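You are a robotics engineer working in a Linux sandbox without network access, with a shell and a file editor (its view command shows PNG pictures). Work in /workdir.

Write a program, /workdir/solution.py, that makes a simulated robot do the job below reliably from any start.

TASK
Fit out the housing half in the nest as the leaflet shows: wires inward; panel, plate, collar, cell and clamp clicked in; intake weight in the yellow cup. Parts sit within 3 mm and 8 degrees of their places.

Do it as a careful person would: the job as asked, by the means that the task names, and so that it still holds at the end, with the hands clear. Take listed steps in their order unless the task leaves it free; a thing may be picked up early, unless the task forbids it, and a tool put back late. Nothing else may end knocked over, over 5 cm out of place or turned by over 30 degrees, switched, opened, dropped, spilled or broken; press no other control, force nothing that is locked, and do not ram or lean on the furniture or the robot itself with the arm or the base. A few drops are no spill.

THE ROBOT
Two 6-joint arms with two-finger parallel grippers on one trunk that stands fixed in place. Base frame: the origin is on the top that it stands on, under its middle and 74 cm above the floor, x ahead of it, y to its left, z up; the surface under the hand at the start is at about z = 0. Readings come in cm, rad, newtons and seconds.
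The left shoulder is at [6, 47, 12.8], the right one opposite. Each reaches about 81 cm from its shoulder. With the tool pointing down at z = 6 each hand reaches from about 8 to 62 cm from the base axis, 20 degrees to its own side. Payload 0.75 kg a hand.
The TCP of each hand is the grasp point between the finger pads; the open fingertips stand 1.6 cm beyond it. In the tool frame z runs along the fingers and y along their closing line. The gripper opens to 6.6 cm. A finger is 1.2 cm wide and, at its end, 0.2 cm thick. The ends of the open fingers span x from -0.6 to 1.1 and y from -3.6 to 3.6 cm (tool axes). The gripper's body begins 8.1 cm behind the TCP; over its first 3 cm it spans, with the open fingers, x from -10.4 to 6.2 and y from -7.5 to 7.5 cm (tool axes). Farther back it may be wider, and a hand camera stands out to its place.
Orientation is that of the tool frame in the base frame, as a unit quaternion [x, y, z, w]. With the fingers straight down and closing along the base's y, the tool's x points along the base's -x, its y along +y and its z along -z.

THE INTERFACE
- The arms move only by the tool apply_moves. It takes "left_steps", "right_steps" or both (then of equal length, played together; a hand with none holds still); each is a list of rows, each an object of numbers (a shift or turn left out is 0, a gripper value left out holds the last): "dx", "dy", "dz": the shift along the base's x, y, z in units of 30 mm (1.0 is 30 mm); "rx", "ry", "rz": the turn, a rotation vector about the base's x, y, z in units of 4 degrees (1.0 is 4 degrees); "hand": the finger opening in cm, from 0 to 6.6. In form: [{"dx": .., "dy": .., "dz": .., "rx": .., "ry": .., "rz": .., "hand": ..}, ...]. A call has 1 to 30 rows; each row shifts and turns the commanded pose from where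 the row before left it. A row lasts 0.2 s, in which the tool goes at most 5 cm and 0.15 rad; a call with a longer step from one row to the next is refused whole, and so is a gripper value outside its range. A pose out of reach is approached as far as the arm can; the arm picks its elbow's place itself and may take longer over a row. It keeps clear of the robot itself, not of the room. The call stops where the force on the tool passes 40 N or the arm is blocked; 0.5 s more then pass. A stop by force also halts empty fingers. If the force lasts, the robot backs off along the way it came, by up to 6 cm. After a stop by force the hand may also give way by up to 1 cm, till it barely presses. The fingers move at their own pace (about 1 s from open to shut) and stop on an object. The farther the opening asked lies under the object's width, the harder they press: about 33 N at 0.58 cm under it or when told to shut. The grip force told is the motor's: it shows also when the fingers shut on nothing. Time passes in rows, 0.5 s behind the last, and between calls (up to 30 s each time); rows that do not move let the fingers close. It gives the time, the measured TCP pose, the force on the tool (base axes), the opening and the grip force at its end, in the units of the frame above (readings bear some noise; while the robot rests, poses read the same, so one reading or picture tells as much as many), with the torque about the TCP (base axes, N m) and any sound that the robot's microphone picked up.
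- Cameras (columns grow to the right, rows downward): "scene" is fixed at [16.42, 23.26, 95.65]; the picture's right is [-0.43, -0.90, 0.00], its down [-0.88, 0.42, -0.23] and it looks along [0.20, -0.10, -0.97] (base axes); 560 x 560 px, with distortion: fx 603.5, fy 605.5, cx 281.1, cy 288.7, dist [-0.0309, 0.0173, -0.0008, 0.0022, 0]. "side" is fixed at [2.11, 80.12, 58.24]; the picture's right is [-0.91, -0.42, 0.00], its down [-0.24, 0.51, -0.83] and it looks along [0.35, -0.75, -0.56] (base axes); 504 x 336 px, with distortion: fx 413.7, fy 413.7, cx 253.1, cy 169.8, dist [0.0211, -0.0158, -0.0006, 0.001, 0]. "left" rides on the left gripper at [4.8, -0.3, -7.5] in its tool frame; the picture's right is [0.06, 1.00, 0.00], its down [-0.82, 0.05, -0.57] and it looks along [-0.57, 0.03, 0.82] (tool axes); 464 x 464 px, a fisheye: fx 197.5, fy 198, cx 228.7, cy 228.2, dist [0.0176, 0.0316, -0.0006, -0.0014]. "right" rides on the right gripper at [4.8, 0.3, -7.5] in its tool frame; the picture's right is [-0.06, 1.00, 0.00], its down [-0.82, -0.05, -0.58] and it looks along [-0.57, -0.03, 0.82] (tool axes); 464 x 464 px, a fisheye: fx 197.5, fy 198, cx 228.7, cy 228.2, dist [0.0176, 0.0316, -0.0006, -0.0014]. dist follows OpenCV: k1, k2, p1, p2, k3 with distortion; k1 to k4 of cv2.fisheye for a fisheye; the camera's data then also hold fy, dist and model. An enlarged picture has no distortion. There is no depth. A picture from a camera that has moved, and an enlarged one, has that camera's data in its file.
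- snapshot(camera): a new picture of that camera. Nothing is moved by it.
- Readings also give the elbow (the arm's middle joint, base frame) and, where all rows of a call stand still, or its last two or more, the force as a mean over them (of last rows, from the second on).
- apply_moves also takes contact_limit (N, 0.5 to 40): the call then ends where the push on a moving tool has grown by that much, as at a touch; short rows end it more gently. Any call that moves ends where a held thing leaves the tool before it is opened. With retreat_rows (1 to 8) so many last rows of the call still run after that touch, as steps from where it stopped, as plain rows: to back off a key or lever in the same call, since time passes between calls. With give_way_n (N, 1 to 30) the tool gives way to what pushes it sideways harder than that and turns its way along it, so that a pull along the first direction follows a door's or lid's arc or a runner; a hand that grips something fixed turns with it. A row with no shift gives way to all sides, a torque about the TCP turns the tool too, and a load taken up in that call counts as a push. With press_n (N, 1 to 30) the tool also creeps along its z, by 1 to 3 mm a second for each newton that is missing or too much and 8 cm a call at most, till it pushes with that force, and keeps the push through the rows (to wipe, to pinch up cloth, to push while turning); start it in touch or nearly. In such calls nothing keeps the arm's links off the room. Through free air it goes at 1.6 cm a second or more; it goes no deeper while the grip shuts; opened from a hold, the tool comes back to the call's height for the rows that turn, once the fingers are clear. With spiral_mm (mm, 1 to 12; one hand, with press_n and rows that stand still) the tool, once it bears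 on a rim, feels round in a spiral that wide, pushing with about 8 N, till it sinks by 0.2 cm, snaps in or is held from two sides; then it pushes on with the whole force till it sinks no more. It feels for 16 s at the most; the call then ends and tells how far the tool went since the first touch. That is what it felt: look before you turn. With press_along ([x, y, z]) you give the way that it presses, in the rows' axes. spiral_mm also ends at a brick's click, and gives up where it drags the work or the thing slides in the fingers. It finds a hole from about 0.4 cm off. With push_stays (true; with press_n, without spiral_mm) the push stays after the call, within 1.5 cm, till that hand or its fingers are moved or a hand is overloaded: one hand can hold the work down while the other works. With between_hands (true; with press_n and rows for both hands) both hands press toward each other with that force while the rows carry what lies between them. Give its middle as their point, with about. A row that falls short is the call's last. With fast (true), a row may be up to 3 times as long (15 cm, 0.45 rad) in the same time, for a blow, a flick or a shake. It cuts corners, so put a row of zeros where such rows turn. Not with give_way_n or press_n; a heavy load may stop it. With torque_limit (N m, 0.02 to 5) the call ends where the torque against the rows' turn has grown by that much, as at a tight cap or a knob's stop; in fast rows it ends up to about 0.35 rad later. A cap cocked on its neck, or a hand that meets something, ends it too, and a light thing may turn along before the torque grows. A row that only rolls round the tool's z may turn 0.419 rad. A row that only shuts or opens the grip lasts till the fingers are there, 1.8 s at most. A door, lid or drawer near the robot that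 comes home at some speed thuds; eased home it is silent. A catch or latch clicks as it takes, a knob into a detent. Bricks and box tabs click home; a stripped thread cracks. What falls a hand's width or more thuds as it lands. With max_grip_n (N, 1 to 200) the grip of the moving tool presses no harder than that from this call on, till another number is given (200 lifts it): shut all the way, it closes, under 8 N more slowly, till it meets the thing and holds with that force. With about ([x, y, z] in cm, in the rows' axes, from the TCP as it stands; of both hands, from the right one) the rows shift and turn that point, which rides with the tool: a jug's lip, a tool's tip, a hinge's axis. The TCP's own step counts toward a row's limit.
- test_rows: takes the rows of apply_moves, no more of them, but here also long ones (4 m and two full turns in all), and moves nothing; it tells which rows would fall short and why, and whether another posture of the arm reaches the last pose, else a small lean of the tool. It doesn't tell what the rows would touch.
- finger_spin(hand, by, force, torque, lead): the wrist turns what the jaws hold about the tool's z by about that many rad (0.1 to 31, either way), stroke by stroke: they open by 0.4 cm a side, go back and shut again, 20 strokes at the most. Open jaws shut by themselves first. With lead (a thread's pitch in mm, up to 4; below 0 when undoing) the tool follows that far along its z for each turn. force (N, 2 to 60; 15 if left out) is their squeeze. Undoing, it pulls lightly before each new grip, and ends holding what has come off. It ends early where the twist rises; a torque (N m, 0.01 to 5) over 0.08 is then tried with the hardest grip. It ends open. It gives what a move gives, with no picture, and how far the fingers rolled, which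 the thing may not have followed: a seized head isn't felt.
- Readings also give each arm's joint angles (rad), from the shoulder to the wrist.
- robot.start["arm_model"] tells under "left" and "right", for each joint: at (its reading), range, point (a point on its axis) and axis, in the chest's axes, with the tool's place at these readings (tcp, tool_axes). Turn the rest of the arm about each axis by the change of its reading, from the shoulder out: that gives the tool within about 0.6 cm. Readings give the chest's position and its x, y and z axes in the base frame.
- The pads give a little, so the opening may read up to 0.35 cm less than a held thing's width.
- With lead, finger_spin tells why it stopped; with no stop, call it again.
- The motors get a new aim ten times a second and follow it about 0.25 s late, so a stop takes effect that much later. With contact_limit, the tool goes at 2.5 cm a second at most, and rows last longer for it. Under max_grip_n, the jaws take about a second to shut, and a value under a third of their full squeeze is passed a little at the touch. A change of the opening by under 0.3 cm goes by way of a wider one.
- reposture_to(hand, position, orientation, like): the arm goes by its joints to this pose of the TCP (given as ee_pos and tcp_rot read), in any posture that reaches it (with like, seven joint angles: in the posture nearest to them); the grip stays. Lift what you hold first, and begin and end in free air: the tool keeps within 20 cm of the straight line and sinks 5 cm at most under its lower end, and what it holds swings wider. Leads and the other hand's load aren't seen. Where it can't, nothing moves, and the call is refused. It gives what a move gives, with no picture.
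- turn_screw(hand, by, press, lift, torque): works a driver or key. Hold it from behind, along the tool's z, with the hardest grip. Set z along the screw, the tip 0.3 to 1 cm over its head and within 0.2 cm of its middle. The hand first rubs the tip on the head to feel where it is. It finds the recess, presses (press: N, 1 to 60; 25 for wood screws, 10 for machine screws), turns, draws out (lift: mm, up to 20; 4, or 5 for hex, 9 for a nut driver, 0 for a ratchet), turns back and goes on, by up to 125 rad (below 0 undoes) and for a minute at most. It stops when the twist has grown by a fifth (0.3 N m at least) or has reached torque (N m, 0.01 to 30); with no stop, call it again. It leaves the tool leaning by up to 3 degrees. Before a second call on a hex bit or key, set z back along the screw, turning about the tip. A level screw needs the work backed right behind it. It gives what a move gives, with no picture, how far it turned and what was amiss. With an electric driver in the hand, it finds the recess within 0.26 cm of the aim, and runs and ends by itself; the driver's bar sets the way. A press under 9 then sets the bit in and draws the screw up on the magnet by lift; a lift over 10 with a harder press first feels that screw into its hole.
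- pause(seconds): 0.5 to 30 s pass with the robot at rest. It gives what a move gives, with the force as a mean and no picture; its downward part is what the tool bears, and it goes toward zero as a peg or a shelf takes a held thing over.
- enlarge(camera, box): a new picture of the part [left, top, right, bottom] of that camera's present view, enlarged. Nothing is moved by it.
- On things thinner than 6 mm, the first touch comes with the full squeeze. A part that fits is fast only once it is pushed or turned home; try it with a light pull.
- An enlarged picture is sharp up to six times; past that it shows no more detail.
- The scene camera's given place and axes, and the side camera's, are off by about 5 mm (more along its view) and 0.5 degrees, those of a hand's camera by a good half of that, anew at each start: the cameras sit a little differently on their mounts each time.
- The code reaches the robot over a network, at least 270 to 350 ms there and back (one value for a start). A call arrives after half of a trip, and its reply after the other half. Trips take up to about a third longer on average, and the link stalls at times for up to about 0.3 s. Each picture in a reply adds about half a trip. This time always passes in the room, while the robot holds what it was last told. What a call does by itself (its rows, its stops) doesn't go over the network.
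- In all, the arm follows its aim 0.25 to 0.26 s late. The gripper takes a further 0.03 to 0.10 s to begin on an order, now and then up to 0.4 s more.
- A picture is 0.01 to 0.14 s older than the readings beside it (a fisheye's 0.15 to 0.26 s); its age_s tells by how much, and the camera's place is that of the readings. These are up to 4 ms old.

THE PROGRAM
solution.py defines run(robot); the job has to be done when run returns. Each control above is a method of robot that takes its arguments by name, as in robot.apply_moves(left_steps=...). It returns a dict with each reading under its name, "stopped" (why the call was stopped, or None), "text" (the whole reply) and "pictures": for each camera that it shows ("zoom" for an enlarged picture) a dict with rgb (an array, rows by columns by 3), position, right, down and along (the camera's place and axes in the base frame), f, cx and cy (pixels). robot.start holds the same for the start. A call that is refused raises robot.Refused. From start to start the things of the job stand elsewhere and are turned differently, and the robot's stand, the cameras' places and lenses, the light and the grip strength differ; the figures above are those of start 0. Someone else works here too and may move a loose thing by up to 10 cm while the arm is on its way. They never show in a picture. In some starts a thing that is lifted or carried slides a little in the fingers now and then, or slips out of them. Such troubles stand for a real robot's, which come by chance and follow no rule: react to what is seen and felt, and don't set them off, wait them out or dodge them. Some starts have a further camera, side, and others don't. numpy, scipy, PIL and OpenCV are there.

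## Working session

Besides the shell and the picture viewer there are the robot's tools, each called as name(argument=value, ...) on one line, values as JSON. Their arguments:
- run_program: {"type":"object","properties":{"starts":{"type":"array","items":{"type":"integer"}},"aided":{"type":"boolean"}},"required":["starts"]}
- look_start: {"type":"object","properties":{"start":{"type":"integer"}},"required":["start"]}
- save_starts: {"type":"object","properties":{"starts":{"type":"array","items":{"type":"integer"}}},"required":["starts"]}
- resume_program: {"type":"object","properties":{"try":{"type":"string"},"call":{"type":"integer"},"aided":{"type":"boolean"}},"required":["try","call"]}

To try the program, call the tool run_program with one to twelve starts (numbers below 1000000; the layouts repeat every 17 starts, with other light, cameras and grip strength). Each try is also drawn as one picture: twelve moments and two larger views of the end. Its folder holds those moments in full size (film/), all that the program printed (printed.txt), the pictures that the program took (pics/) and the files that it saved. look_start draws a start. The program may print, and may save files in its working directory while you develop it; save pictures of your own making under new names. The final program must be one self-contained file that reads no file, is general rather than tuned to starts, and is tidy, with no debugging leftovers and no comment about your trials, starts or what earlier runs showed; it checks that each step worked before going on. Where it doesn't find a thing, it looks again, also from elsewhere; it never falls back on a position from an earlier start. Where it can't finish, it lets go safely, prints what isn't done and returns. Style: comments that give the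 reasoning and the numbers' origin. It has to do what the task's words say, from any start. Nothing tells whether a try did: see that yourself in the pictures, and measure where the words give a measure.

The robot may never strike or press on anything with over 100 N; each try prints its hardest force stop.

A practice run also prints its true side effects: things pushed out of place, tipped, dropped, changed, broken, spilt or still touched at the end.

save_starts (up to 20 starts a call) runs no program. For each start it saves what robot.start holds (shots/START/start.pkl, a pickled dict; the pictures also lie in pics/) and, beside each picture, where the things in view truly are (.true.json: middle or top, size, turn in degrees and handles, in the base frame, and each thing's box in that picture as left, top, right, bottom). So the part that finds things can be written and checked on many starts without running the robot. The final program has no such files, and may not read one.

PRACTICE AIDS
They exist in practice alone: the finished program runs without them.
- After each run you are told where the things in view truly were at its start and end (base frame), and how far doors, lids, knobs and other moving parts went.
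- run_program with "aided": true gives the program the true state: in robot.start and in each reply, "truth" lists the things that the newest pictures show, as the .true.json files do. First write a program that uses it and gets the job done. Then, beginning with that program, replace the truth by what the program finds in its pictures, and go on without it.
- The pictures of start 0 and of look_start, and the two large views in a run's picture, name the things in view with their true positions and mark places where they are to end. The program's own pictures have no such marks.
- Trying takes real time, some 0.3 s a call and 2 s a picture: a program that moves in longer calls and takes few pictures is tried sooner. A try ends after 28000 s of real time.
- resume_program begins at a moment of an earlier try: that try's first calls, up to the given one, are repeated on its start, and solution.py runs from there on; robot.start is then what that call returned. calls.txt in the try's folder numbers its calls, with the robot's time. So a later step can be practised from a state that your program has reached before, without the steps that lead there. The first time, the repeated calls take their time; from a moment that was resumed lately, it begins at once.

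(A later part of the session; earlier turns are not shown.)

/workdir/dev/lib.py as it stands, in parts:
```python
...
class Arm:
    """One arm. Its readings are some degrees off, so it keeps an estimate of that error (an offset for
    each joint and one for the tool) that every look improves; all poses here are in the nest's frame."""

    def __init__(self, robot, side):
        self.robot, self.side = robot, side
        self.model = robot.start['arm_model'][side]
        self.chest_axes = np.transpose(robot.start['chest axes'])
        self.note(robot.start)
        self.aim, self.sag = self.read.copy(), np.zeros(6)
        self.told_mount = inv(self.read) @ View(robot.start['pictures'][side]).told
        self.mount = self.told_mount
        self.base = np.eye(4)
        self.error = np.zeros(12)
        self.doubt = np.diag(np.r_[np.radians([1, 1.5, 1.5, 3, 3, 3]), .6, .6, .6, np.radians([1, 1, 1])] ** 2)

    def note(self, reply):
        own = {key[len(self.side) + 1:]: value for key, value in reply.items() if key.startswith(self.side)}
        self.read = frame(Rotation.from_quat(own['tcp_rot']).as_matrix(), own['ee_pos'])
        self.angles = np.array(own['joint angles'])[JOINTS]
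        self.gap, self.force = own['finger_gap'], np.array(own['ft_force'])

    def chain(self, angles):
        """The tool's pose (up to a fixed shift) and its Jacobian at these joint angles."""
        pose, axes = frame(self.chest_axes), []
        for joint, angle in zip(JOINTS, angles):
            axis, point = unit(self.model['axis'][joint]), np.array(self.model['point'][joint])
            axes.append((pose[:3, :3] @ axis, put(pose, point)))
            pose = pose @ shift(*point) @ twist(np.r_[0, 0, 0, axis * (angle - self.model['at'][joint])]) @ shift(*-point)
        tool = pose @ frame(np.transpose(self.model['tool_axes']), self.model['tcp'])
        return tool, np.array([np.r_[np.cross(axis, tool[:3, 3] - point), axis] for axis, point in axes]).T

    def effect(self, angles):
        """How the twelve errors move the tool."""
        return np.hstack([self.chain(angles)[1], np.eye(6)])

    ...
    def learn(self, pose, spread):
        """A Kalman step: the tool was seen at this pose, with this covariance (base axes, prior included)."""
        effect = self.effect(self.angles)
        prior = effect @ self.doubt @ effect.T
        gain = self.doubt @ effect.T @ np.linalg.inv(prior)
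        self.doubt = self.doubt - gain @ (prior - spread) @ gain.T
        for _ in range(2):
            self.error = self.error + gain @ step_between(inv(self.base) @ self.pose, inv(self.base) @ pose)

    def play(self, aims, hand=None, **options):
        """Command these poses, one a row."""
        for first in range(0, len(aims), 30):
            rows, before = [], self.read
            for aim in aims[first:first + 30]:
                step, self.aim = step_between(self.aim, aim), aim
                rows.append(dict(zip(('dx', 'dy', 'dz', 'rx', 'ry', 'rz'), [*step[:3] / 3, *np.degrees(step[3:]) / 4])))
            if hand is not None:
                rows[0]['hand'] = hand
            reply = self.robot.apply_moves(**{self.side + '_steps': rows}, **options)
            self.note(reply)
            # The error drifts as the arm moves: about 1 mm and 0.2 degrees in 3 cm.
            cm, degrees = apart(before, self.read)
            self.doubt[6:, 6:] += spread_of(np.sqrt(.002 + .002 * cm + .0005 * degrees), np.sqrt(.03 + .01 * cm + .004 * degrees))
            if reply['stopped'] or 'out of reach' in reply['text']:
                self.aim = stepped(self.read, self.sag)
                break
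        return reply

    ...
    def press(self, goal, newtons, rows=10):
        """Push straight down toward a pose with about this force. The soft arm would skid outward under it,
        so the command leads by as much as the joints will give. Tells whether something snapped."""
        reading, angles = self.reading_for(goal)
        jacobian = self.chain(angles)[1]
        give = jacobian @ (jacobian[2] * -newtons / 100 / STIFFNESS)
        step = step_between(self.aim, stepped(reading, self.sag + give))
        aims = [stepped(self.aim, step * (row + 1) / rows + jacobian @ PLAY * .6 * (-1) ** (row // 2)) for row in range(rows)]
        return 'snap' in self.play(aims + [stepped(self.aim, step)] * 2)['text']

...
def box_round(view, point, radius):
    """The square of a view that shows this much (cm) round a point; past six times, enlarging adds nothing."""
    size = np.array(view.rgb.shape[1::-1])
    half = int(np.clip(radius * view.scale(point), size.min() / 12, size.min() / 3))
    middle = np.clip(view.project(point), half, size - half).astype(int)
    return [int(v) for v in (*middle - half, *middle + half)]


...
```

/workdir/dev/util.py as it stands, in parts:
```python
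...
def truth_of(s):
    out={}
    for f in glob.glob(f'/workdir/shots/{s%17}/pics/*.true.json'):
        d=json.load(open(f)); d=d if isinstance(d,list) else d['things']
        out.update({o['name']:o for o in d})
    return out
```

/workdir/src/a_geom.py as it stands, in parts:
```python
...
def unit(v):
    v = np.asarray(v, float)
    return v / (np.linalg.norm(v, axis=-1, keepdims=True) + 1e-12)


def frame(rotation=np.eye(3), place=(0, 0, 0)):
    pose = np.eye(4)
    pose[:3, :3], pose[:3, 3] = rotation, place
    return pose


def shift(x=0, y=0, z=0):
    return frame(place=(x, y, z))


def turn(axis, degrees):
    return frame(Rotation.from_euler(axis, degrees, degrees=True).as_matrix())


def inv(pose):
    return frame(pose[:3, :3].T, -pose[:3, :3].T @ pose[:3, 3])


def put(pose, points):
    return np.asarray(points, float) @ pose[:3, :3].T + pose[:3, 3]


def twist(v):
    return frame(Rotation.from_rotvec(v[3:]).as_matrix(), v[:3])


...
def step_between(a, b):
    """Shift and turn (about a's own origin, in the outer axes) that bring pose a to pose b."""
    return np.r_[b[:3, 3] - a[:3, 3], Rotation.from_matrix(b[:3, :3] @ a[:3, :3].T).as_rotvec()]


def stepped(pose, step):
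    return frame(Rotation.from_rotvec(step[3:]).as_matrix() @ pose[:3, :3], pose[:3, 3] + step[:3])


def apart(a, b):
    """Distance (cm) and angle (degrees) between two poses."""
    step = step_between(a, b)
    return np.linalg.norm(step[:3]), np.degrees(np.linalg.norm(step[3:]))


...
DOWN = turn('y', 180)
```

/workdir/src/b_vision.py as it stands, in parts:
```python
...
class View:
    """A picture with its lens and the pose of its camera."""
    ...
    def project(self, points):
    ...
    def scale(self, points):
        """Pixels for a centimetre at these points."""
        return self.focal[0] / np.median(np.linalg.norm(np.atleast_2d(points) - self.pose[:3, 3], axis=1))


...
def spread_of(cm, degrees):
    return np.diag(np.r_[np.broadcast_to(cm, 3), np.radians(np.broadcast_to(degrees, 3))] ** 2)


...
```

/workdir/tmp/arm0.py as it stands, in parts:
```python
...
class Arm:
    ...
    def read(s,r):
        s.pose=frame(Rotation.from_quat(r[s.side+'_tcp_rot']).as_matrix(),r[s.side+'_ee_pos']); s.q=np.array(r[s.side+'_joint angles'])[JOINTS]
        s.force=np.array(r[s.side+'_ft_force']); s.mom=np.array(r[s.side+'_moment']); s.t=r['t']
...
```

```bash
cd /workdir; cat src/e_job.py dev/tail.py tmp/main.py; cat L R build.py
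```

```text
# ---------------------------------------------------------------- the job
class Trouble(Exception):
    """A step did not work out."""


# The middle of the fingertips' ends in the tool's frame.
TIP = shift(.3, 0, 1.6)
BENCH = (-30, 25, -35, 50)


class Job:
    def __init__(self, robot):
        self.robot = robot
        self.left, self.right = Arm(robot, 'left'), Arm(robot, 'right')
        self.poses = {}      # where each resting thing was last seen
        self.inside = set()  # the parts that rest in the housing
        self.held = None     # the name of the thing in the hand
        self.in_hand = None  # and its pose in the tool's frame

    # ------------------------------------------------------------ looking
    def find_nest(self):
        view = take(self.robot, 'scene')
        spot = spots(view, *SHAPES['nest'], 1, (5, 60, -45, 60), .5, range(0, 180, 5), 1)[0] @ shift(z=-BOARD)
        ways = spot, spot @ shift(*2 * np.mean(BOARD_RIM, 0)) @ turn('z', 180)
        seen, share = max((fit_one([view], 'nest', pose, [], spread_of([1, 1, .7], [.5, .5, 3]), (1.2, .6, .3, .2))
                           for pose in ways), key=lambda result: result[1])
        if share < .6:
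            raise Trouble('the nest is not in sight')
        # What tilts the nest or lifts it off the table is the camera's own error.
        self.scene_pose = inv(seen) @ view.told
        ray = unit(seen[:3, 3] - view.told[:3, 3])
        place = seen[:3, 3] + ray * (-TABLE - seen[2, 3]) / ray[2]
        self.left.base = self.right.base = inv(shift(*place) @ turn('z', heading(seen)))
        self.poses = dict(nest=np.eye(4), **CRADLES)

    def scene(self, point=None, radius=0):
        """The scene camera's view; with a point, the part round it, enlarged."""
        if point is None:
            self.wide = view = take(self.robot, 'scene')
        else:
            view = take(self.robot, 'scene', box_round(self.wide, point, radius))
        view.pose = self.scene_pose
        return view

    def find_housing(self):
        view = self.scene()
        pose = spots(view, *SHAPES['housing'], -1.5, BENCH, .4, range(0, 360, 5), 1)[0] @ shift(z=.5)
        self.poses['housing'], share = fit_one([view], 'housing', pose, [], spread_of([1, 1, .4], [1, 2, 3]), (.6, .3, .2))
        return share > .45

    def look(self, arm, focus=None, radius=3.5, spread=spread_of(.25, 4)):
        """Take pictures from the hand, and learn from them where the hand, the housing and the held thing are.
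        The thing in `focus` is enlarged and measured too. Returns the share of each thing's edges that agree."""
        views = [arm.picture()]
        shares = self.locate(arm, views, {}, coarse=True)
        if focus:
            pose = arm.pose @ self.in_hand if focus == self.held else self.poses[focus]
            views.append(arm.picture(box_round(views[0], pose[:3, 3], radius)))
            arm.doubt[6:, 6:] += spread_of(.05, .2)
            shares = self.locate(arm, views, {focus: spread})
        return shares

    def locate(self, arm, views, loose, coarse=False):
        tool, poses = arm.pose, dict(self.poses)
        hiders = [(MODELS[name], pose) for name, pose in arm.finger_poses(tool).items()]
        for view in views:
            view.pose = tool @ arm.mount
        if self.held:
            poses[self.held] = tool @ self.in_hand
            loose = {self.held: spread_of(.2, 3), **loose}
        freedoms = [Freedom([name], poses[name], spread) for name, spread in loose.items() if name != 'housing']
        # The housing is light and has play in the nest, so it may always have slid a little.
        freedoms.append(Freedom(['housing', *self.inside], poses['housing'], loose.get('housing', spread_of([.15, .15, .04], [.3, .3, 1]))))
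        effect = arm.effect(arm.angles)
        prior = effect @ arm.doubt @ effect.T
        # An error of the hand shows as a move of all that rests, the other way.
        pivot = frame(arm.base[:3, :3], tool[:3, 3])
        freedoms.append(Freedom(list(self.poses), pivot, prior))
        moves, reaches = np.zeros((len(freedoms), 6)), (.4, .25, .12, .07)
        if coarse:
            # Any such error looks much like a turn of the camera, so only turns are tried.
            span, eye = np.clip(3 * np.sqrt(np.trace(prior[3:, 3:]) / 3) + .02, .04, .16), views[0].pose
            turns = lattice([0, 0, 0, span, span, .6 * span], [1, 1, 1, .016, .016, .03])
            carried = [(MODELS[self.held], poses[self.held])] if self.held else []
            turned, _ = search(views[0], self.poses, hiders + carried, eye, turns, .35)
            moves[-1], reaches = untwist(inv(pivot) @ eye @ twist(turned) @ inv(eye) @ pivot), (.7, .45, .3, .15, .1)
        match = fit(views, poses, hiders, freedoms, reaches, moves)
        back = inv(match.poses['nest'])
        arm.learn(back @ tool, match.spreads[-1])
        self.poses = {name: back @ match.poses[name] for name in self.poses}
        if self.held:
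            self.in_hand = inv(tool) @ match.poses[self.held]
        for view in views:
            view.pose = arm.pose @ arm.mount
        return match.shares

    def calibrate(self, arm):
        """The camera sits some 3 mm off its told place. The black fingers over the brown board show by how much."""
        for gap in (6.6, 3):
            arm.fingers(gap)
            view = arm.picture()
            view.pose = arm.mount
            view = arm.picture(box_round(view, TIP[:3, 3], 4.8))
            view.pose = pivot = arm.mount
            fingers = arm.finger_poses(np.eye(4))
            move, _ = search(view, fingers, [], pivot, lattice([.8, .8, .9, 0, 0, 0], [.1, .1, .3, 1, 1, 1]), .12)
            match = fit([view], fingers, [], [Freedom(fingers, pivot, spread_of(.5, .05))], (.25, .12, .06, .04), [move])
            if min(match.shares.values()) > .6:
                arm.mount = pivot @ inv(twist(match.moves[0]))
                return
        raise Trouble('the fingers are not in sight')

    # ------------------------------------------------------------ the steps
    def begin(self):
        # Beside its own shoulder each arm is out of the scene camera's way.
        self.right.move(hand(22, -32, 30), speed=15)
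        self.left.move(hand(16, 64, 30, yaw=60), speed=15)
        self.find_nest()
        self.find_housing()
        arm = self.left
        arm.move(hand(-8, 15, 22), hand(-8, -3, 8), speed=15, wobble=1.3)
        self.calibrate(arm)
        self.look(arm)

    def grab(self, name, squeeze=0):
        self.left.fingers(squeeze)
        self.held, self.in_hand = name, inv(self.left.pose) @ self.poses.pop(name)

    def let_go(self, wider=.8):
        arm = self.left
        self.poses[self.held], self.held = arm.pose @ self.in_hand, None
        arm.fingers(arm.gap + wider)

    def seat_housing(self):
        arm = self.left
        grip = hand(-7.5, 1.27, -1.1) @ inv(TIP)
        arm.move(shift(z=8) @ self.poses['housing'] @ grip, wobble=1.3, hand=4.)
        for height in (2.5, 2.5):
            self.look(arm)
            arm.settle(shift(z=height) @ self.poses['housing'] @ grip, .2)
        arm.move(self.poses['housing'] @ grip, speed=4, wobble=1)
        self.grab('housing')
        arm.move(shift(z=7) @ arm.pose, speed=6)
        arm.move(shift(z=6) @ grip, shift(z=3) @ grip, wobble=1.3)
        for height in (2.2, 1.5):
            self.look(arm)
            arm.settle(shift(z=height) @ inv(self.in_hand), .12)
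        arm.move(inv(self.in_hand), speed=3, wobble=1)
        self.let_go(2)
        arm.move(shift(z=6) @ arm.pose, speed=6, wobble=1.3)
        self.look(arm)

    def pick(self, name, grip, opening, heights=(3, 2), radius=3.5, squeeze=0):
        arm = self.left
        arm.move(shift(z=heights[0] + 3) @ self.poses[name] @ grip, shift(z=heights[0]) @ self.poses[name] @ grip, wobble=1.3, hand=opening)
        for height in heights[1:]:
            self.look(arm, name, radius)
            arm.settle(shift(z=height) @ self.poses[name] @ grip, .12)
        arm.move(self.poses[name] @ grip, speed=3, wobble=1)
        self.grab(name, squeeze)

    def bring(self, name, heights, radius=3.5):
        arm = self.left
        for height in heights:
            self.look(arm, name, radius, spread_of(.15, 4))
            arm.settle(shift(z=height) @ self.poses['housing'] @ PLACES[name] @ inv(self.in_hand))
# ---- dev harness: records replies, logs fits
import pickle, copy, time, sys, os
np.set_printoptions(precision=2,suppress=True,linewidth=200)
def show(T): return np.r_[T[:3,3],Rotation.from_matrix(T[:3,:3]).as_euler('xyz',degrees=True)].round(2)
LOG=[]; FITS=[]; N=[0]
def say(*a):
    LOG.append(f'{N[0]:3d} '+' '.join(str(x) for x in a))
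def strip(r):
    r=dict(r); r['pictures']={k:{kk:vv for kk,vv in p.items() if kk!='rgb'} for k,p in (r.get('pictures') or {}).items()}; return r
class Rec:
    def __init__(s,robot): s.r=robot; s.start=robot.start; s.Refused=robot.Refused; s.calls=[('start',{},strip(robot.start))]
    def __getattr__(s,name):
        def call(**kw):
            N[0]+=1
            try: r=getattr(s.r,name)(**kw)
            except s.Refused as e: say('REFUSED',e); s.calls.append((name,kw,str(e))); raise
            s.calls.append((name,kw,strip(r)))
            if name not in('snapshot','enlarge'):
                extra=[l for l in r['text'].split('\n') if l.strip() and not l.startswith(('t:','left_','right_','chest','left joints allow','right joints allow'))]
                if extra or r['stopped']: say('TEXT',r['stopped'],' | '.join(extra)[:300])
            return r
        return call
_fit=fit
def fit(views,poses,hiders,freedoms,reaches,moves=None):
    m=_fit(views,poses,hiders,freedoms,reaches,moves)
    FITS.append((N[0],','.join(list(f.names)[0] for f in freedoms),[copy.copy(v) for v in views],dict(m.poses),list(hiders)))
    back=inv(m.poses['nest']) if len(poses)>1 and 'nest' in poses else np.eye(4); out=[]
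    for f,v in zip(freedoms,m.moves):
        n=list(f.names)[0]
        out.append(f"{n} {m.shares[n]:.2f}/{m.counts[n]} "+str(np.r_[v[:3],np.degrees(v[3:])].round(2) if n in('nest','finger') else show(back@m.poses[n])))
    say('fit',len(FITS)-1,f'v{len(views)}',' | '.join(out))
    return m
_settle=Arm.settle
def settle(s,goal,*a,**k):
    n=N[0]; _settle(s,goal,*a,**k); say('settle',N[0]-n,step_between(goal,s.pose)[:3])
Arm.settle=settle
_fingers=Arm.fingers
def fingers(s,gap,**k):
    r=_fingers(s,gap,**k); say('fingers',s.side,gap,'->',s.gap,r[s.side+'_gripper_force'],'tip',show(s.pose@TIP@DOWN)); return r
Arm.fingers=fingers
def run(robot):
    rec=Rec(robot) if 'REPLAY' not in globals() else robot
    try: main(rec)
    except Exception:
        import traceback; say(traceback.format_exc()); print(traceback.format_exc()[-400:])
    finally:
        if 'REPLAY' not in globals():
            pickle.dump(rec.calls,open('calls.pkl','wb')); open('log.txt','w').write('\n'.join(LOG)+'\n')

def peek(j,*points,r=5):
    for p in points: j.scene(np.array(p,float),r)

_press=Arm.press
def press(s,goal,newtons,*a,**k):
    r=_press(s,goal,newtons,*a,**k); say('press',newtons,r,'off',step_between(goal,s.pose)[:3],'F',s.force); return r
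Arm.press=press
def watch(j,P=None,r=7):
    if P is None:
        j.right.move(hand(-2,-32,22,yaw=85,lean=20),hand(0,-21,12,yaw=85,lean=25),speed=15,wobble=1); j.rv=j.right.picture(); j.rv.pose=j.right.pose@j.right.mount; return
    j.right.picture(box_round(j.rv,np.array(P,float),r))
def cell(j):
    a=j.left
    a.move(shift(z=4)@a.pose)
    j.pick('cell',hand(0,0,-.4)@inv(TIP),3.2,(3,1.5))
    a.move(shift(z=5)@a.pose,speed=5)
    g=j.poses['housing']@PLACES['cell']@inv(j.in_hand)
    a.move(shift(z=5)@g,shift(z=2.5)@g,wobble=1.3,speed=6)
    j.bring('cell',(1.8,1.05))
    j.let_go(.5); j.inside.add('cell'); a.move(shift(z=1.5)@a.pose,speed=4,wobble=1); j.poses['cell']=j.poses['housing']@PLACES['cell']@shift(z=.45)
    j.look(a,'cell')
    a.fingers(.8)
    g=j.poses['housing']@PLACES['cell']@hand(0,0,.6)@inv(TIP)
    a.settle(shift(z=.7)@g,.1)
    for f in (10,16,24):
        if a.press(g,f): break
    a.move(shift(z=2.5)@g,speed=4); a.fingers(4)
    j.poses['cell']=j.poses['housing']@PLACES['cell']
    j.look(a,'cell')
    say('cell in housing',show(inv(j.poses['housing'])@j.poses['cell']))
def main(robot):
    j=Job(robot); j.begin(); j.seat_housing(); a=j.left
    cell(j)
    watch(j)
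    a.move(shift(z=5)@a.pose)
    j.pick('pump',hand(0,1.2,-.4,yaw=-90)@inv(TIP),4.2,(3.5,2),radius=4.5)
    p=a.pose; j.poses.pop('collar'); j.poses.pop('weight')
    for d in ([0,0,2],[0,0,5],[-5.6,0,5],[-11.2,0,5],[-11.2,0,2.5]):
        a.move(shift(*d)@p,speed=4); watch(j,np.array([7,-6,-1])+np.array(d)*[1,1,.5],9)
    a.move(shift(-11.2,0,2.5)@p,wobble=1.3)
    j.bring('pump',(1.5,.3),radius=4.5)
    j.let_go(.8); a.move(shift(z=3)@a.pose,speed=4,wobble=1); watch(j,[-1,-6,0],6)
    j.look(a,'pump',4.5)
    j.right.move(hand(-5,-35,22)); a.move(hand(-10,30,20)); j.scene(); peek(j,(0,-7,0),(3,6,0),r=9)
#!/bin/bash
# L [from_call] [run]: log of the last run
d=${2:-$(ls -d /workdir/runs/* | tail -1)}; awk -v n=${1:-0} '$1>=n || $1!~/^[0-9]+$/' $d/log.txt | sed 's/  */ /g; s/\[ /[/g; s/ \]/]/g' | sed "s/\.\([] ]\)/\1/g; s/-0\([] ]\)/0\1/g" | cut -c1-230
#!/bin/bash
python3 /workdir/dev/replay.py "$@"
import sys,glob
src=''.join(open(f).read() for f in sorted(glob.glob('/workdir/src/*.py')))
open('/workdir/dev/lib.py','w').write(src)
if len(sys.argv)>1: open('/workdir/solution.py','w').write(src+''.join('\n\n'+open(f).read() for f in sys.argv[1:] if f!='final'))
```

```bash
cd /workdir; cat dev/replay.py; cat dev/util.py; cat tmp/mont.py; ls runs/015 runs/015/pics | head -60; ls shots/0 shots/0/pics
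```

```text
"""replay.py run_folder [--new] fit_ids... : replays a run offline (with the code it used, or the present solution.py) and draws fits"""
import sys; sys.path.insert(0,'/workdir/dev')
from util import *
def replay(run,new=False,upto=None):
    calls=pickle.load(open(run+'/calls.pkl','rb'))
    g={'__name__':'sol','REPLAY':1}; exec(compile(open('/workdir/solution.py' if new else run+'/solution.py').read(),'sol','exec'),g)
    files=sorted((f for f in glob.glob(run+'/pics/*.png') if '/000_' not in f),key=lambda f:int(f.split('/')[-1].split('_')[0]))
    pc=[i for i,c in enumerate(calls) if i and not isinstance(c[2],str) and c[2]['pictures']]; where=dict(zip(pc,files)); g['WHERE']=where
    def fill(i,r):
        r=dict(r); r['pictures']={k:dict(p) for k,p in r['pictures'].items()}
        for k,p in r['pictures'].items(): p['rgb']=cv2.imread(where[i] if i else f'{run}/pics/000_{k}.png')[:,:,::-1].copy()
        return r
    class Refused(Exception): pass
    class Stop(BaseException): pass
    class R:
        replay=True; start=fill(0,calls[0][2])
        def __getattr__(s,name):
            if name=='Refused': return Refused
            def call(**kw):
                g['N'][0]+=1; i=g['N'][0]
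                if i>=len(calls) or calls[i][0]!=name or (upto is not None and len(g['FITS'])>upto): raise Stop
                if isinstance(calls[i][2],str): raise Refused(calls[i][2])
                return fill(i,calls[i][2])
            return call
    try: g['run'](R())
    except Stop: pass
    return g
def draw(g,ids,S=1):
    ims=[]
    for i in ids:
        if i[0]=='c':
            im=cv2.imread(g['WHERE'][int(i[1:])])[::-1,::-1,::-1].copy(); cv2.putText(im,i,(4,14),0,.5,(255,255,0),1); ims.append(im); continue
        i,_,k=str(i).partition('.'); n,name,views,things,hiders=g['FITS'][int(i)]
        for v in (views if not k else [views[int(k)]]):
            im=cv2.resize(v.rgb,None,fx=S,fy=S,interpolation=cv2.INTER_CUBIC); e=g['edges_of'](v,things,hiders,4)
            for u in (v.project(e.points)+.5)*S-.5: cv2.circle(im,(int(round(u[0]*16)),int(round(u[1]*16))),16,(255,0,255),-1,cv2.LINE_AA,4)
            im=im[::-1,::-1].copy(); cv2.putText(im,f'{i} {name} c{n}',(4,14),0,.5,(255,255,0),1); ims.append(im)
    montage('/workdir/tmp/m.png',ims,min(3,len(ims)),520)
if __name__=='__main__':
    a=sys.argv[2:]; new='--new' in a; ids=[x for x in a if x[0]!='-']
    run=sys.argv[1].rstrip('/'); run=sorted(glob.glob('/workdir/runs/*'))[-1] if run=='.' else sorted(glob.glob(f'/workdir/runs/{run}*'))[0]
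    g=replay(run,new,max([int(x.split('.')[0]) for x in ids if x[0]!='c']+[-1]) if ids else None)
    if ids: draw(g,ids,2)
    if '--log' in a: print('\n'.join(g['LOG']))
import json,glob,pickle,time,sys,os
from lib import *
np.set_printoptions(precision=2,suppress=True,linewidth=200)
def load_pic(path):
    d=json.load(open(path[:-4]+'.json')); d['rgb']=cv2.imread(path)[:,:,::-1].copy(); return d
def overlay(view,things,hiders=(),S=1,spacing=.15):
    im=cv2.resize(view.rgb,None,fx=S,fy=S,interpolation=cv2.INTER_CUBIC)
    e=edges_of(view,things,hiders,spacing)
    for u in (view.project(e.points)+.5)*S-.5: cv2.circle(im,(int(round(u[0]*16)),int(round(u[1]*16))),9,(255,0,255),-1,cv2.LINE_AA,4)
    return im
def save(path,rgb): cv2.imwrite(path,np.ascontiguousarray(rgb[:,:,::-1]))
def montage(path,ims,cols,S=None):
    S=S or max(max(i.shape[:2]) for i in ims); out=[]
    for im in ims:
        k=S/max(im.shape[:2]); im=cv2.resize(im,None,fx=k,fy=k,interpolation=cv2.INTER_AREA if k<1 else cv2.INTER_CUBIC)
        c=np.zeros((S,S,3),np.uint8); c[:im.shape[0],:im.shape[1]]=im[:S,:S]; out.append(c)
    while len(out)%cols: out.append(out[0]*0)
    save(path,np.vstack([np.hstack(out[i:i+cols]) for i in range(0,len(out),cols)]))
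def show(T): return np.r_[T[:3,3],Rotation.from_matrix(T[:3,:3]).as_euler('xyz',degrees=True)].round(2)
def truth_of(s):
    out={}
    for f in glob.glob(f'/workdir/shots/{s%17}/pics/*.true.json'):
        d=json.load(open(f)); d=d if isinstance(d,list) else d['things']
        out.update({o['name']:o for o in d})
    return out
import sys,cv2,numpy as np
# usage: mont.py out cols size [r] files...
out=sys.argv[1]; cols=int(sys.argv[2]); S=int(sys.argv[3]); fs=sys.argv[4:]
rot=False
ims=[]
for f in fs:
    if f=='r': rot=True; continue
    if f=='n': rot=False; continue
    im=cv2.imread(f)
    if rot: im=im[::-1,::-1].copy()
    k=S/max(im.shape[:2]); im=cv2.resize(im,None,fx=k,fy=k,interpolation=cv2.INTER_CUBIC if k>1 else cv2.INTER_AREA)
    c=np.zeros((S,S,3),np.uint8); c[:im.shape[0],:im.shape[1]]=im[:S,:S]
    cv2.putText(c,f.split('/')[-1][:-4],(4,14),0,0.45,(0,255,255),1)
    ims.append(c)
while len(ims)%cols: ims.append(ims[0]*0)
cv2.imwrite(out,np.vstack([np.hstack(ims[i:i+cols]) for i in range(0,len(ims),cols)]))
shots/0:
pics
start.pkl

shots/0/pics:
000_left.json
000_left.png
000_left.true.json
000_right.json
000_right.png
000_right.true.json
000_scene.json
000_scene.png
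000_scene.true.json
000_side.json
000_side.png
000_side.true.jsonls: cannot access 'runs/015': No such file or directory
ls: cannot access 'runs/015/pics': No such file or directory
```

View /workdir/start0/pics/000_scene.png

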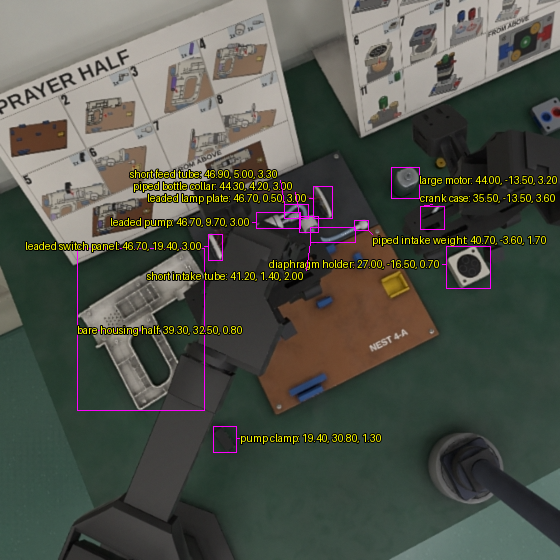

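```bash
cd /workdir; ls runs | tail -4; d=$(ls -d runs/* | tail -1); ls $d; ls $d/pics/*.png | wc -l; ./L 60 | tail -60; ls $d/pics/*.png | tail -22 | xargs -n1 basename | tr '\n' ' '
```

```text
012_start0
013_start0
014_start0
015_start0
calls.pkl
calls.txt
film
film.png
log.txt
pics
printed.txt
solution.py
42
 60 fingers left 0.8 -> 0.83 0.1 tip [-9.46 8.03 2.01 0.19 0.08 0.28]
 64 settle 4 [0.09 0 0.18]
 65 TEXT None heard: snap
 65 press 10 True off [-0.02 0.08 -0.16] F [3 -5 8.2]
 67 fingers left 4 -> 4.02 0.0 tip [-9.59 8.34 2.23 -0.05 -0.14 -0.07]
 68 fit 18 v1 housing 0.85/279 [-0.13 0.08 0.22 -0.58 -0.51 -1.44] | nest 0.90/128 [0.01 -0.02 -0.01 0.1 0.06 -0.02]
 69 fit 19 v2 cell 0.91/227 [-9.61 8.52 -0.78 0.62 0.21 -0.34] | housing 0.90/704 [-0.15 0.09 0.21 -0.96 -0.54 -1.5] | nest 0.91/150 [0.02 0.01 0.02 -0.14 0.1 0]
 69 cell in housing [-9.68 8.19 -0.76 1.59 0.73 1.17]
 76 fit 20 v1 housing 0.68/78 [-0.07 0.11 0.2 -0.93 -0.54 -1.19] | nest 0.96/52 [0.14 0.06 -0.29 0.65 -0.08 0.22]
 77 fit 21 v2 pump 0.98/83 [11.21 0 0.35 0 -0.4 -0.12] | housing 0.68/78 [-0.1 0.14 0.2 -0.92 -0.56 -1.35] | nest 0.96/51 [0.05 0 0 0.05 0.06 0.16]
 80 settle 3 [-0.02 -0.08 0.06]
 82 fingers left 0 -> 2.29 32.8 tip [11.18 1.39 0.02 0.57 0.22 -90.31]
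 94 fit 22 v1 pump 0.40/6 [-0.02 -0.21 2.98 0.18 -0.52 -0.09] | housing 0.87/311 [-0.23 0.06 0.18 -0.77 -0.47 -2.14] | nest 0.85/109 [0.06 0.03 0.14 -0.18 0.04 -0.09]
 95 fit 23 v2 pump 0.49/28 [0 -0.22 3.01 0.18 -0.23 0.08] | housing 0.78/432 [-0.21 0.04 0.15 -0.54 -0.3 -2.08] | nest 0.83/177 [-0.01 0.02 0.01 -0.13 -0.03 -0.08]
 99 settle 4 [-0.04 -0.01 -0.01]
100 fit 24 v1 pump 0.73/11 [-0.32 -0.07 1.71 -0.88 -0.6 -2.19] | housing 0.87/285 [-0.21 0.04 0.12 -0.39 -0.23 -2.11] | nest 0.78/78 [0.02 -0.02 -0.04 0.06 0.06 0.06]
101 fit 25 v2 pump 0.81/46 [-0.32 -0.06 1.64 -0.03 -1.4 -2.05] | housing 0.82/394 [-0.2 0.05 0.09 -0.22 -0.16 -2.09] | nest 0.85/111 [0 -0.01 -0.01 0.02 0.05 0.04]
105 settle 4 [0.01 -0.08 -0.06]
106 fingers left 3.09 -> 3.09 0.1 tip [-0.15 1.36 0.01 0.06 -0.93 -91.85]
109 fit 26 v1 housing 0.80/320 [-0.1 -0.01 0.1 -0.18 -0.14 -0.2] | nest 0.80/123 [-0.06 0.04 0.03 -0.01 -0.16 -0.15]
110 fit 27 v2 pump 0.54/45 [-0.43 -0.02 0.3 -0.11 -0.55 -3.66] | housing 0.86/492 [-0.08 -0.01 0.06 -0.07 0.07 -0.12] | nest 0.81/153 [0.03 0.01 -0.01 -0.02 0.07 0.02]
079_left.png 080_zoom.png 092_left.png 093_zoom.png 097_right.png 101_left.png 102_zoom.png 111_zoom.png 113_zoom.png 115_zoom.png 118_zoom.png 120_zoom.png 122_left.png 123_zoom.png 129_left.png 130_zoom.png 139_zoom.png 140_left.png 141_zoom.png 145_scene.png 146_zoom.png 147_zoom.png 
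```

```bash
cd /workdir; d=runs/015_start0/pics; python3 tmp/mont.py tmp/m.png 3 520 $d/111_zoom.png $d/115_zoom.png $d/120_zoom.png $d/139_zoom.png $d/146_zoom.png $d/147_zoom.png
```

```text
(no output)
```

View /workdir/tmp/m.png

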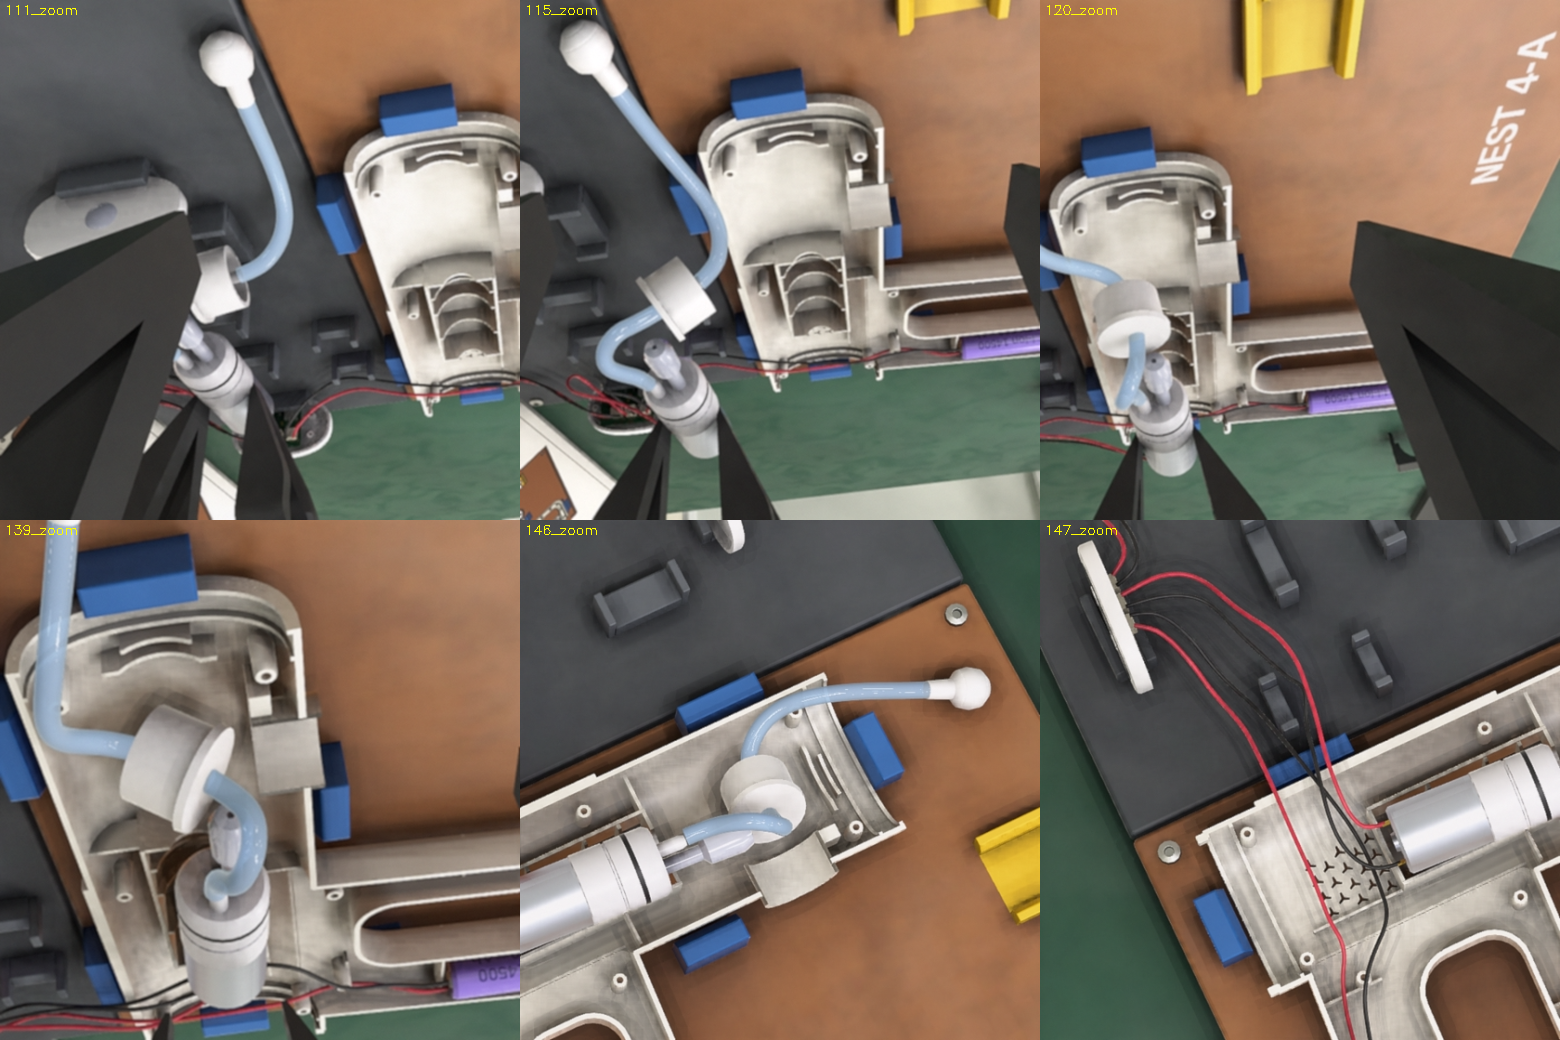

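```bash
cd /workdir
python3 - <<'E'
import sys; sys.path.insert(0,'dev')
from util import *
for k,v in truth_of(0).items(): print(k,{a:b for a,b in v.items() if a not in('name','box')})
E
cat > src/d_arm.py <<'E'


# ---------------------------------------------------------------- moving
class Trouble(Exception):
    """A step did not work out."""


JOINTS = [0, 1, 3, 4, 5, 6]  # the readings list seven angles; the third is a dummy
# Half the dead band that friction gives each joint (rad), from slow sweeps to and fro. A wobble of
# this size that dies away leaves every joint in the middle of its band, where it no longer creeps.
PLAY = np.array([4, 16, -18, 6, 9, 4]) * 1e-3
# How stiff each joint is (N m / rad), from the lag of the joints against the force while pressing.
STIFFNESS = np.array([150, 265, 230, 20, 37, 10])


class Arm:
    """One arm. Its readings are some degrees off, so it keeps an estimate of that error (an offset for
    each joint and one for the tool) that every look improves; all poses here are in the nest's frame."""

    def __init__(self, robot, side):
        self.robot, self.side = robot, side
        self.model = robot.start['arm_model'][side]
        self.chest_axes = np.transpose(robot.start['chest axes'])
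        self.note(robot.start)
        self.aim, self.sag = self.read.copy(), np.zeros(6)
        self.told_mount = inv(self.read) @ View(robot.start['pictures'][side]).told
        self.mount = self.told_mount
        self.base = np.eye(4)
        self.error = np.zeros(12)
        self.doubt = np.diag(np.r_[np.radians([1, 1.5, 1.5, 3, 3, 3]), .6, .6, .6, np.radians([1, 1, 1])] ** 2)
        self.held = None     # the name of the thing in the hand
        self.in_hand = None  # and its pose in the tool's frame

    def note(self, reply):
        own = {key[len(self.side) + 1:]: value for key, value in reply.items() if key.startswith(self.side)}
        self.read = frame(Rotation.from_quat(own['tcp_rot']).as_matrix(), own['ee_pos'])
        self.angles = np.array(own['joint angles'])[JOINTS]
        self.gap, self.force = own['finger_gap'], np.array(own['ft_force'])

    def chain(self, angles):
        """The tool's pose (up to a fixed shift) and its Jacobian at these joint angles."""
        pose, axes = frame(self.chest_axes), []
        for joint, angle in zip(JOINTS, angles):
            axis, point = unit(self.model['axis'][joint]), np.array(self.model['point'][joint])
            axes.append((pose[:3, :3] @ axis, put(pose, point)))
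            pose = pose @ shift(*point) @ twist(np.r_[0, 0, 0, axis * (angle - self.model['at'][joint])]) @ shift(*-point)
        tool = pose @ frame(np.transpose(self.model['tool_axes']), self.model['tcp'])
        return tool, np.array([np.r_[np.cross(axis, tool[:3, 3] - point), axis] for axis, point in axes]).T

    def effect(self, angles):
        """How the twelve errors move the tool."""
        return np.hstack([self.chain(angles)[1], np.eye(6)])

    @property
    def pose(self):
        return self.base @ stepped(self.read, self.effect(self.angles) @ self.error)

    def finger_poses(self, tool):
        return dict(finger=tool @ shift(y=self.gap / 2), thumb=tool @ shift(y=-self.gap / 2))

    def aim_for(self, pose):
        """The command that brings the tool truly to this pose, and the arm's Jacobian there."""
        angles, offset = self.angles, step_between(self.chain(self.angles)[0], self.read)
        for _ in range(40):
            reading = stepped(inv(self.base) @ pose, -self.effect(angles) @ self.error)
            tool, jacobian = self.chain(angles)
            step = np.linalg.solve(jacobian, step_between(stepped(tool, offset), reading))
            angles = angles + step / max(1, np.abs(step).max() / .2)
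            if np.abs(step).max() < 1e-4:
                break
        return stepped(reading, self.sag), jacobian

    def learn(self, pose, spread):
        """A Kalman step: the tool was seen at this pose, with this covariance (base axes, prior included)."""
        effect = self.effect(self.angles)
        prior = effect @ self.doubt @ effect.T
        gain = self.doubt @ effect.T @ np.linalg.inv(prior)
        self.doubt = self.doubt - gain @ (prior - spread) @ gain.T
        for _ in range(2):
            self.error = self.error + gain @ step_between(inv(self.base) @ self.pose, inv(self.base) @ pose)

    def rows(self, aims, gap):
        steps = [step_between(a, b) for a, b in zip([self.aim] + aims, aims)]
        rows = [dict(zip(('dx', 'dy', 'dz', 'rx', 'ry', 'rz'), [*step[:3] / 3, *np.degrees(step[3:]) / 4])) for step in steps]
        if gap is not None:
            rows[0]['hand'] = float(np.clip(gap, 0, 6.6))
        return rows

    def move(self, *goals, **options):
        return move({self: goals}, **options)

    def press(self, goal, newtons, rows=10):
        """Push straight down toward a pose with about this force. The soft arm would skid outward under it,
        so the command leads by as much as the joints will give. Tells whether something snapped."""
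        aim, jacobian = self.aim_for(goal)
        step = step_between(self.aim, stepped(aim, jacobian @ (jacobian[2] * -newtons / 100 / STIFFNESS)))
        aims = [stepped(self.aim, step * (row + 1) / rows + jacobian @ PLAY * .6 * (-1) ** (row // 2)) for row in range(rows)]
        return 'snap' in drive({self: aims + [stepped(self.aim, step)] * 2})['text']

    def fingers(self, gap, **options):
        return drive({self: [self.aim] * 2}, gap, **options)

    def picture(self, box=None):
        """A view of the hand's camera; it also tells where the tool was read at that moment."""
        view = take(self.robot, self.side, box)
        self.read = view.told @ inv(self.told_mount)
        view.pose = self.pose @ self.mount
        return view


def drive(routes, gap=None, **options):
    """Command one arm or both through their poses, one a row."""
    lead = next(iter(routes))
    for first in range(0, len(routes[lead]), 30):
        steps = {arm.side + '_steps': arm.rows(aims[first:first + 30], gap) for arm, aims in routes.items()}
        reply = lead.robot.apply_moves(**steps, **options)
        cut_short = reply['stopped'] or 'out of reach' in reply['text']
        for arm, aims in routes.items():
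            before = arm.read
            arm.note(reply)
            arm.aim = stepped(arm.read, arm.sag) if cut_short else aims[:first + 30][-1]
            # The error drifts as the arm moves: about 1 mm and 0.2 degrees in 3 cm.
            cm, degrees = apart(before, arm.read)
            arm.doubt[6:, 6:] += spread_of(np.sqrt(.002 + .002 * cm + .0005 * degrees), np.sqrt(.03 + .01 * cm + .004 * degrees))
        if cut_short:
            break
    return reply


def move(goals, speed=10, wobble=0., **options):
    """Bring each arm straight from goal to goal at `speed` cm/s; with `wobble`, shake the friction out at the end."""
    routes = {arm: [arm.aim] for arm in goals}
    for leg in zip(*goals.values()):
        aimed = {arm: arm.aim_for(goal) for arm, goal in zip(goals, leg)}
        steps = {arm: step_between(routes[arm][-1], aim) for arm, (aim, _) in aimed.items()}
        # A row may turn 0.15 rad; at the top speed of 15 cm/s, counting 22 cm for a radian keeps it under that.
        rows = int(max(max(np.linalg.norm(step[:3]), 22 * np.linalg.norm(step[3:])) for step in steps.values()) / (.2 * speed)) + 1
        for arm, step in steps.items():
            routes[arm] += [stepped(routes[arm][-1], step * (row + 1) / rows) for row in range(rows)]
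    if wobble:
        for arm, (aim, jacobian) in aimed.items():
            routes[arm] += [stepped(aim, jacobian @ PLAY * wobble * size) for size in np.repeat(np.linspace(1, 0, 9) * (-1) ** np.arange(9), 2)]
    reply = drive({arm: aims[1:] for arm, aims in routes.items()}, **options)
    if wobble and not reply['stopped']:
        for arm in goals:
            arm.sag = step_between(arm.read, arm.aim)
    return reply


def settle(goals, within=.07):
    """Let each arm come to rest at its pose in free air. Each try corrects for the sag that the last one showed."""
    for wobble in (1.3, 1.1, 1, 1):
        if goals:
            move({arm: [goal] for arm, goal in goals.items()}, wobble=wobble)
            goals = {arm: goal for arm, goal in goals.items() if (np.array(apart(arm.pose, goal)) > [within, 8 * within]).any()}


def take(robot, camera, box=None):
    if box is None:
        return View(robot.snapshot(camera=camera)['pictures'][camera])
    return View(robot.enlarge(camera=camera, box=box)['pictures']['zoom'])


def box_round(view, point, radius):
    """The square of a view that shows this much (cm) round a point; past six times, enlarging adds nothing."""
    size = np.array(view.rgb.shape[1::-1])
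    half = int(np.clip(radius * view.scale(point), size.min() / 12, size.min() / 3))
    middle = np.clip(view.project(point), half, size - half).astype(int)
    return [int(v) for v in (*middle - half, *middle + half)]


# The middle of the fingertips' ends in the tool's frame.
TIP = shift(.3, 0, 1.6)


def hand(x, y, z, yaw=0, lean=0):
    """The tool's pose with the fingertips at this point, pointing down. With no yaw they close along y and the
    camera is on the -x side; `lean` tips them toward the camera, which then looks more steeply down."""
    return shift(x, y, z) @ turn('z', yaw) @ turn('y', lean) @ DOWN @ inv(TIP)
E
```

```text
bare housing half {'centre': [39.3, 32.5, 0.8], 'size': [20.0, 18.1, 2.0], 'yaw': -82.0, 'tilt': 2, 'foot_top_z': [-0.6, 2.2]}
leaded pump {'centre': [46.7, 9.7, 3.0], 'size': [9.4, 2.4, 2.4], 'yaw': -90.0, 'tilt': 0, 'foot_top_z': [1.8, 4.2]}
piped intake weight {'centre': [40.7, -3.6, 1.7], 'size': [2.1, 1.4, 1.4], 'yaw': 90.0, 'tilt': 0, 'foot_top_z': [1.0, 2.4]}
leaded switch panel {'centre': [46.7, 19.4, 3.0], 'size': [0.8, 5.6, 3.4], 'yaw': -90.0, 'tilt': 1, 'foot_top_z': [1.2, 4.7]}
leaded lamp plate {'centre': [46.7, 0.5, 3.0], 'size': [0.5, 5.6, 3.4], 'yaw': -90.0, 'tilt': 0, 'foot_top_z': [1.2, 4.7]}
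leaded battery cell {'centre': [41.7, 13.8, 2.5], 'size': [1.5, 5.0, 1.4], 'yaw': -180.0, 'tilt': 0, 'foot_top_z': [1.8, 3.2]}
piped bottle collar {'centre': [44.3, 4.2, 3.0], 'size': [2.7, 1.7, 2.7], 'yaw': -90.0, 'tilt': 0, 'foot_top_z': [1.6, 4.3]}
pump clamp {'centre': [19.4, 30.8, 1.3], 'size': [1.6, 3.6, 2.5], 'yaw': -78.0, 'tilt': 0, 'foot_top_z': [0.0, 2.5]}
crank case {'centre': [35.5, -13.5, 3.6], 'size': [5.2, 5.2, 7.1], 'yaw': -90.0, 'tilt': 0, 'foot_top_z': [0.0, 7.1]}
diaphragm holder {'centre': [27.0, -16.5, 0.7], 'size': [5.2, 5.2, 1.4], 'yaw': -90.0, 'tilt': 0, 'foot_top_z': [0.0, 1.4]}
short intake tube {'centre': [41.2, 1.4, 2.0], 'corners': [[40.7, -2.5, 1.7], [40.7, -2.5, 1.7], [43.3, 4.2, 3.0], [41.9, 3.9, 2.7]], 'top_z': 3.0}
large motor {'centre': [44.0, -13.5, 3.2], 'size': [3.5, 3.0, 6.4], 'yaw': -90.0, 'tilt': 0, 'foot_top_z': [0.0, 6.4]}
red cell wire {'centre': [43.4, 12.2, 1.7], 'corners': [[42.4, 6.9, 1.1], [42.9, 6.9, 1.1], [45.9, 19.0, 3.7], [45.9, 19.0, 3.7]], 'top_z': 3.7}
black cell wire {'centre': [43.6, 11.7, 1.7], 'corners': [[41.9, 6.9, 1.1], [43.0, 6.3, 1.1], [46.3, 19.0, 3.7], [46.3, 19.0, 3.7]], 'top_z': 3.7}
wobble plate {'centre': [37.0, -21.5, 0.9], 'size': [3.4, 3.4, 1.7], 'yaw': -90.0, 'tilt': 0, 'foot_top_z': [0.0, 1.7]}
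short feed tube {'centre': [46.9, 5.0, 3.3], 'corners': [[45.1, 4.2, 3.0], [46.7, 3.8, 3.1], [47.9, 4.7, 3.5], [47.3, 7.2, 3.4]], 'top_z': 3.5}
```

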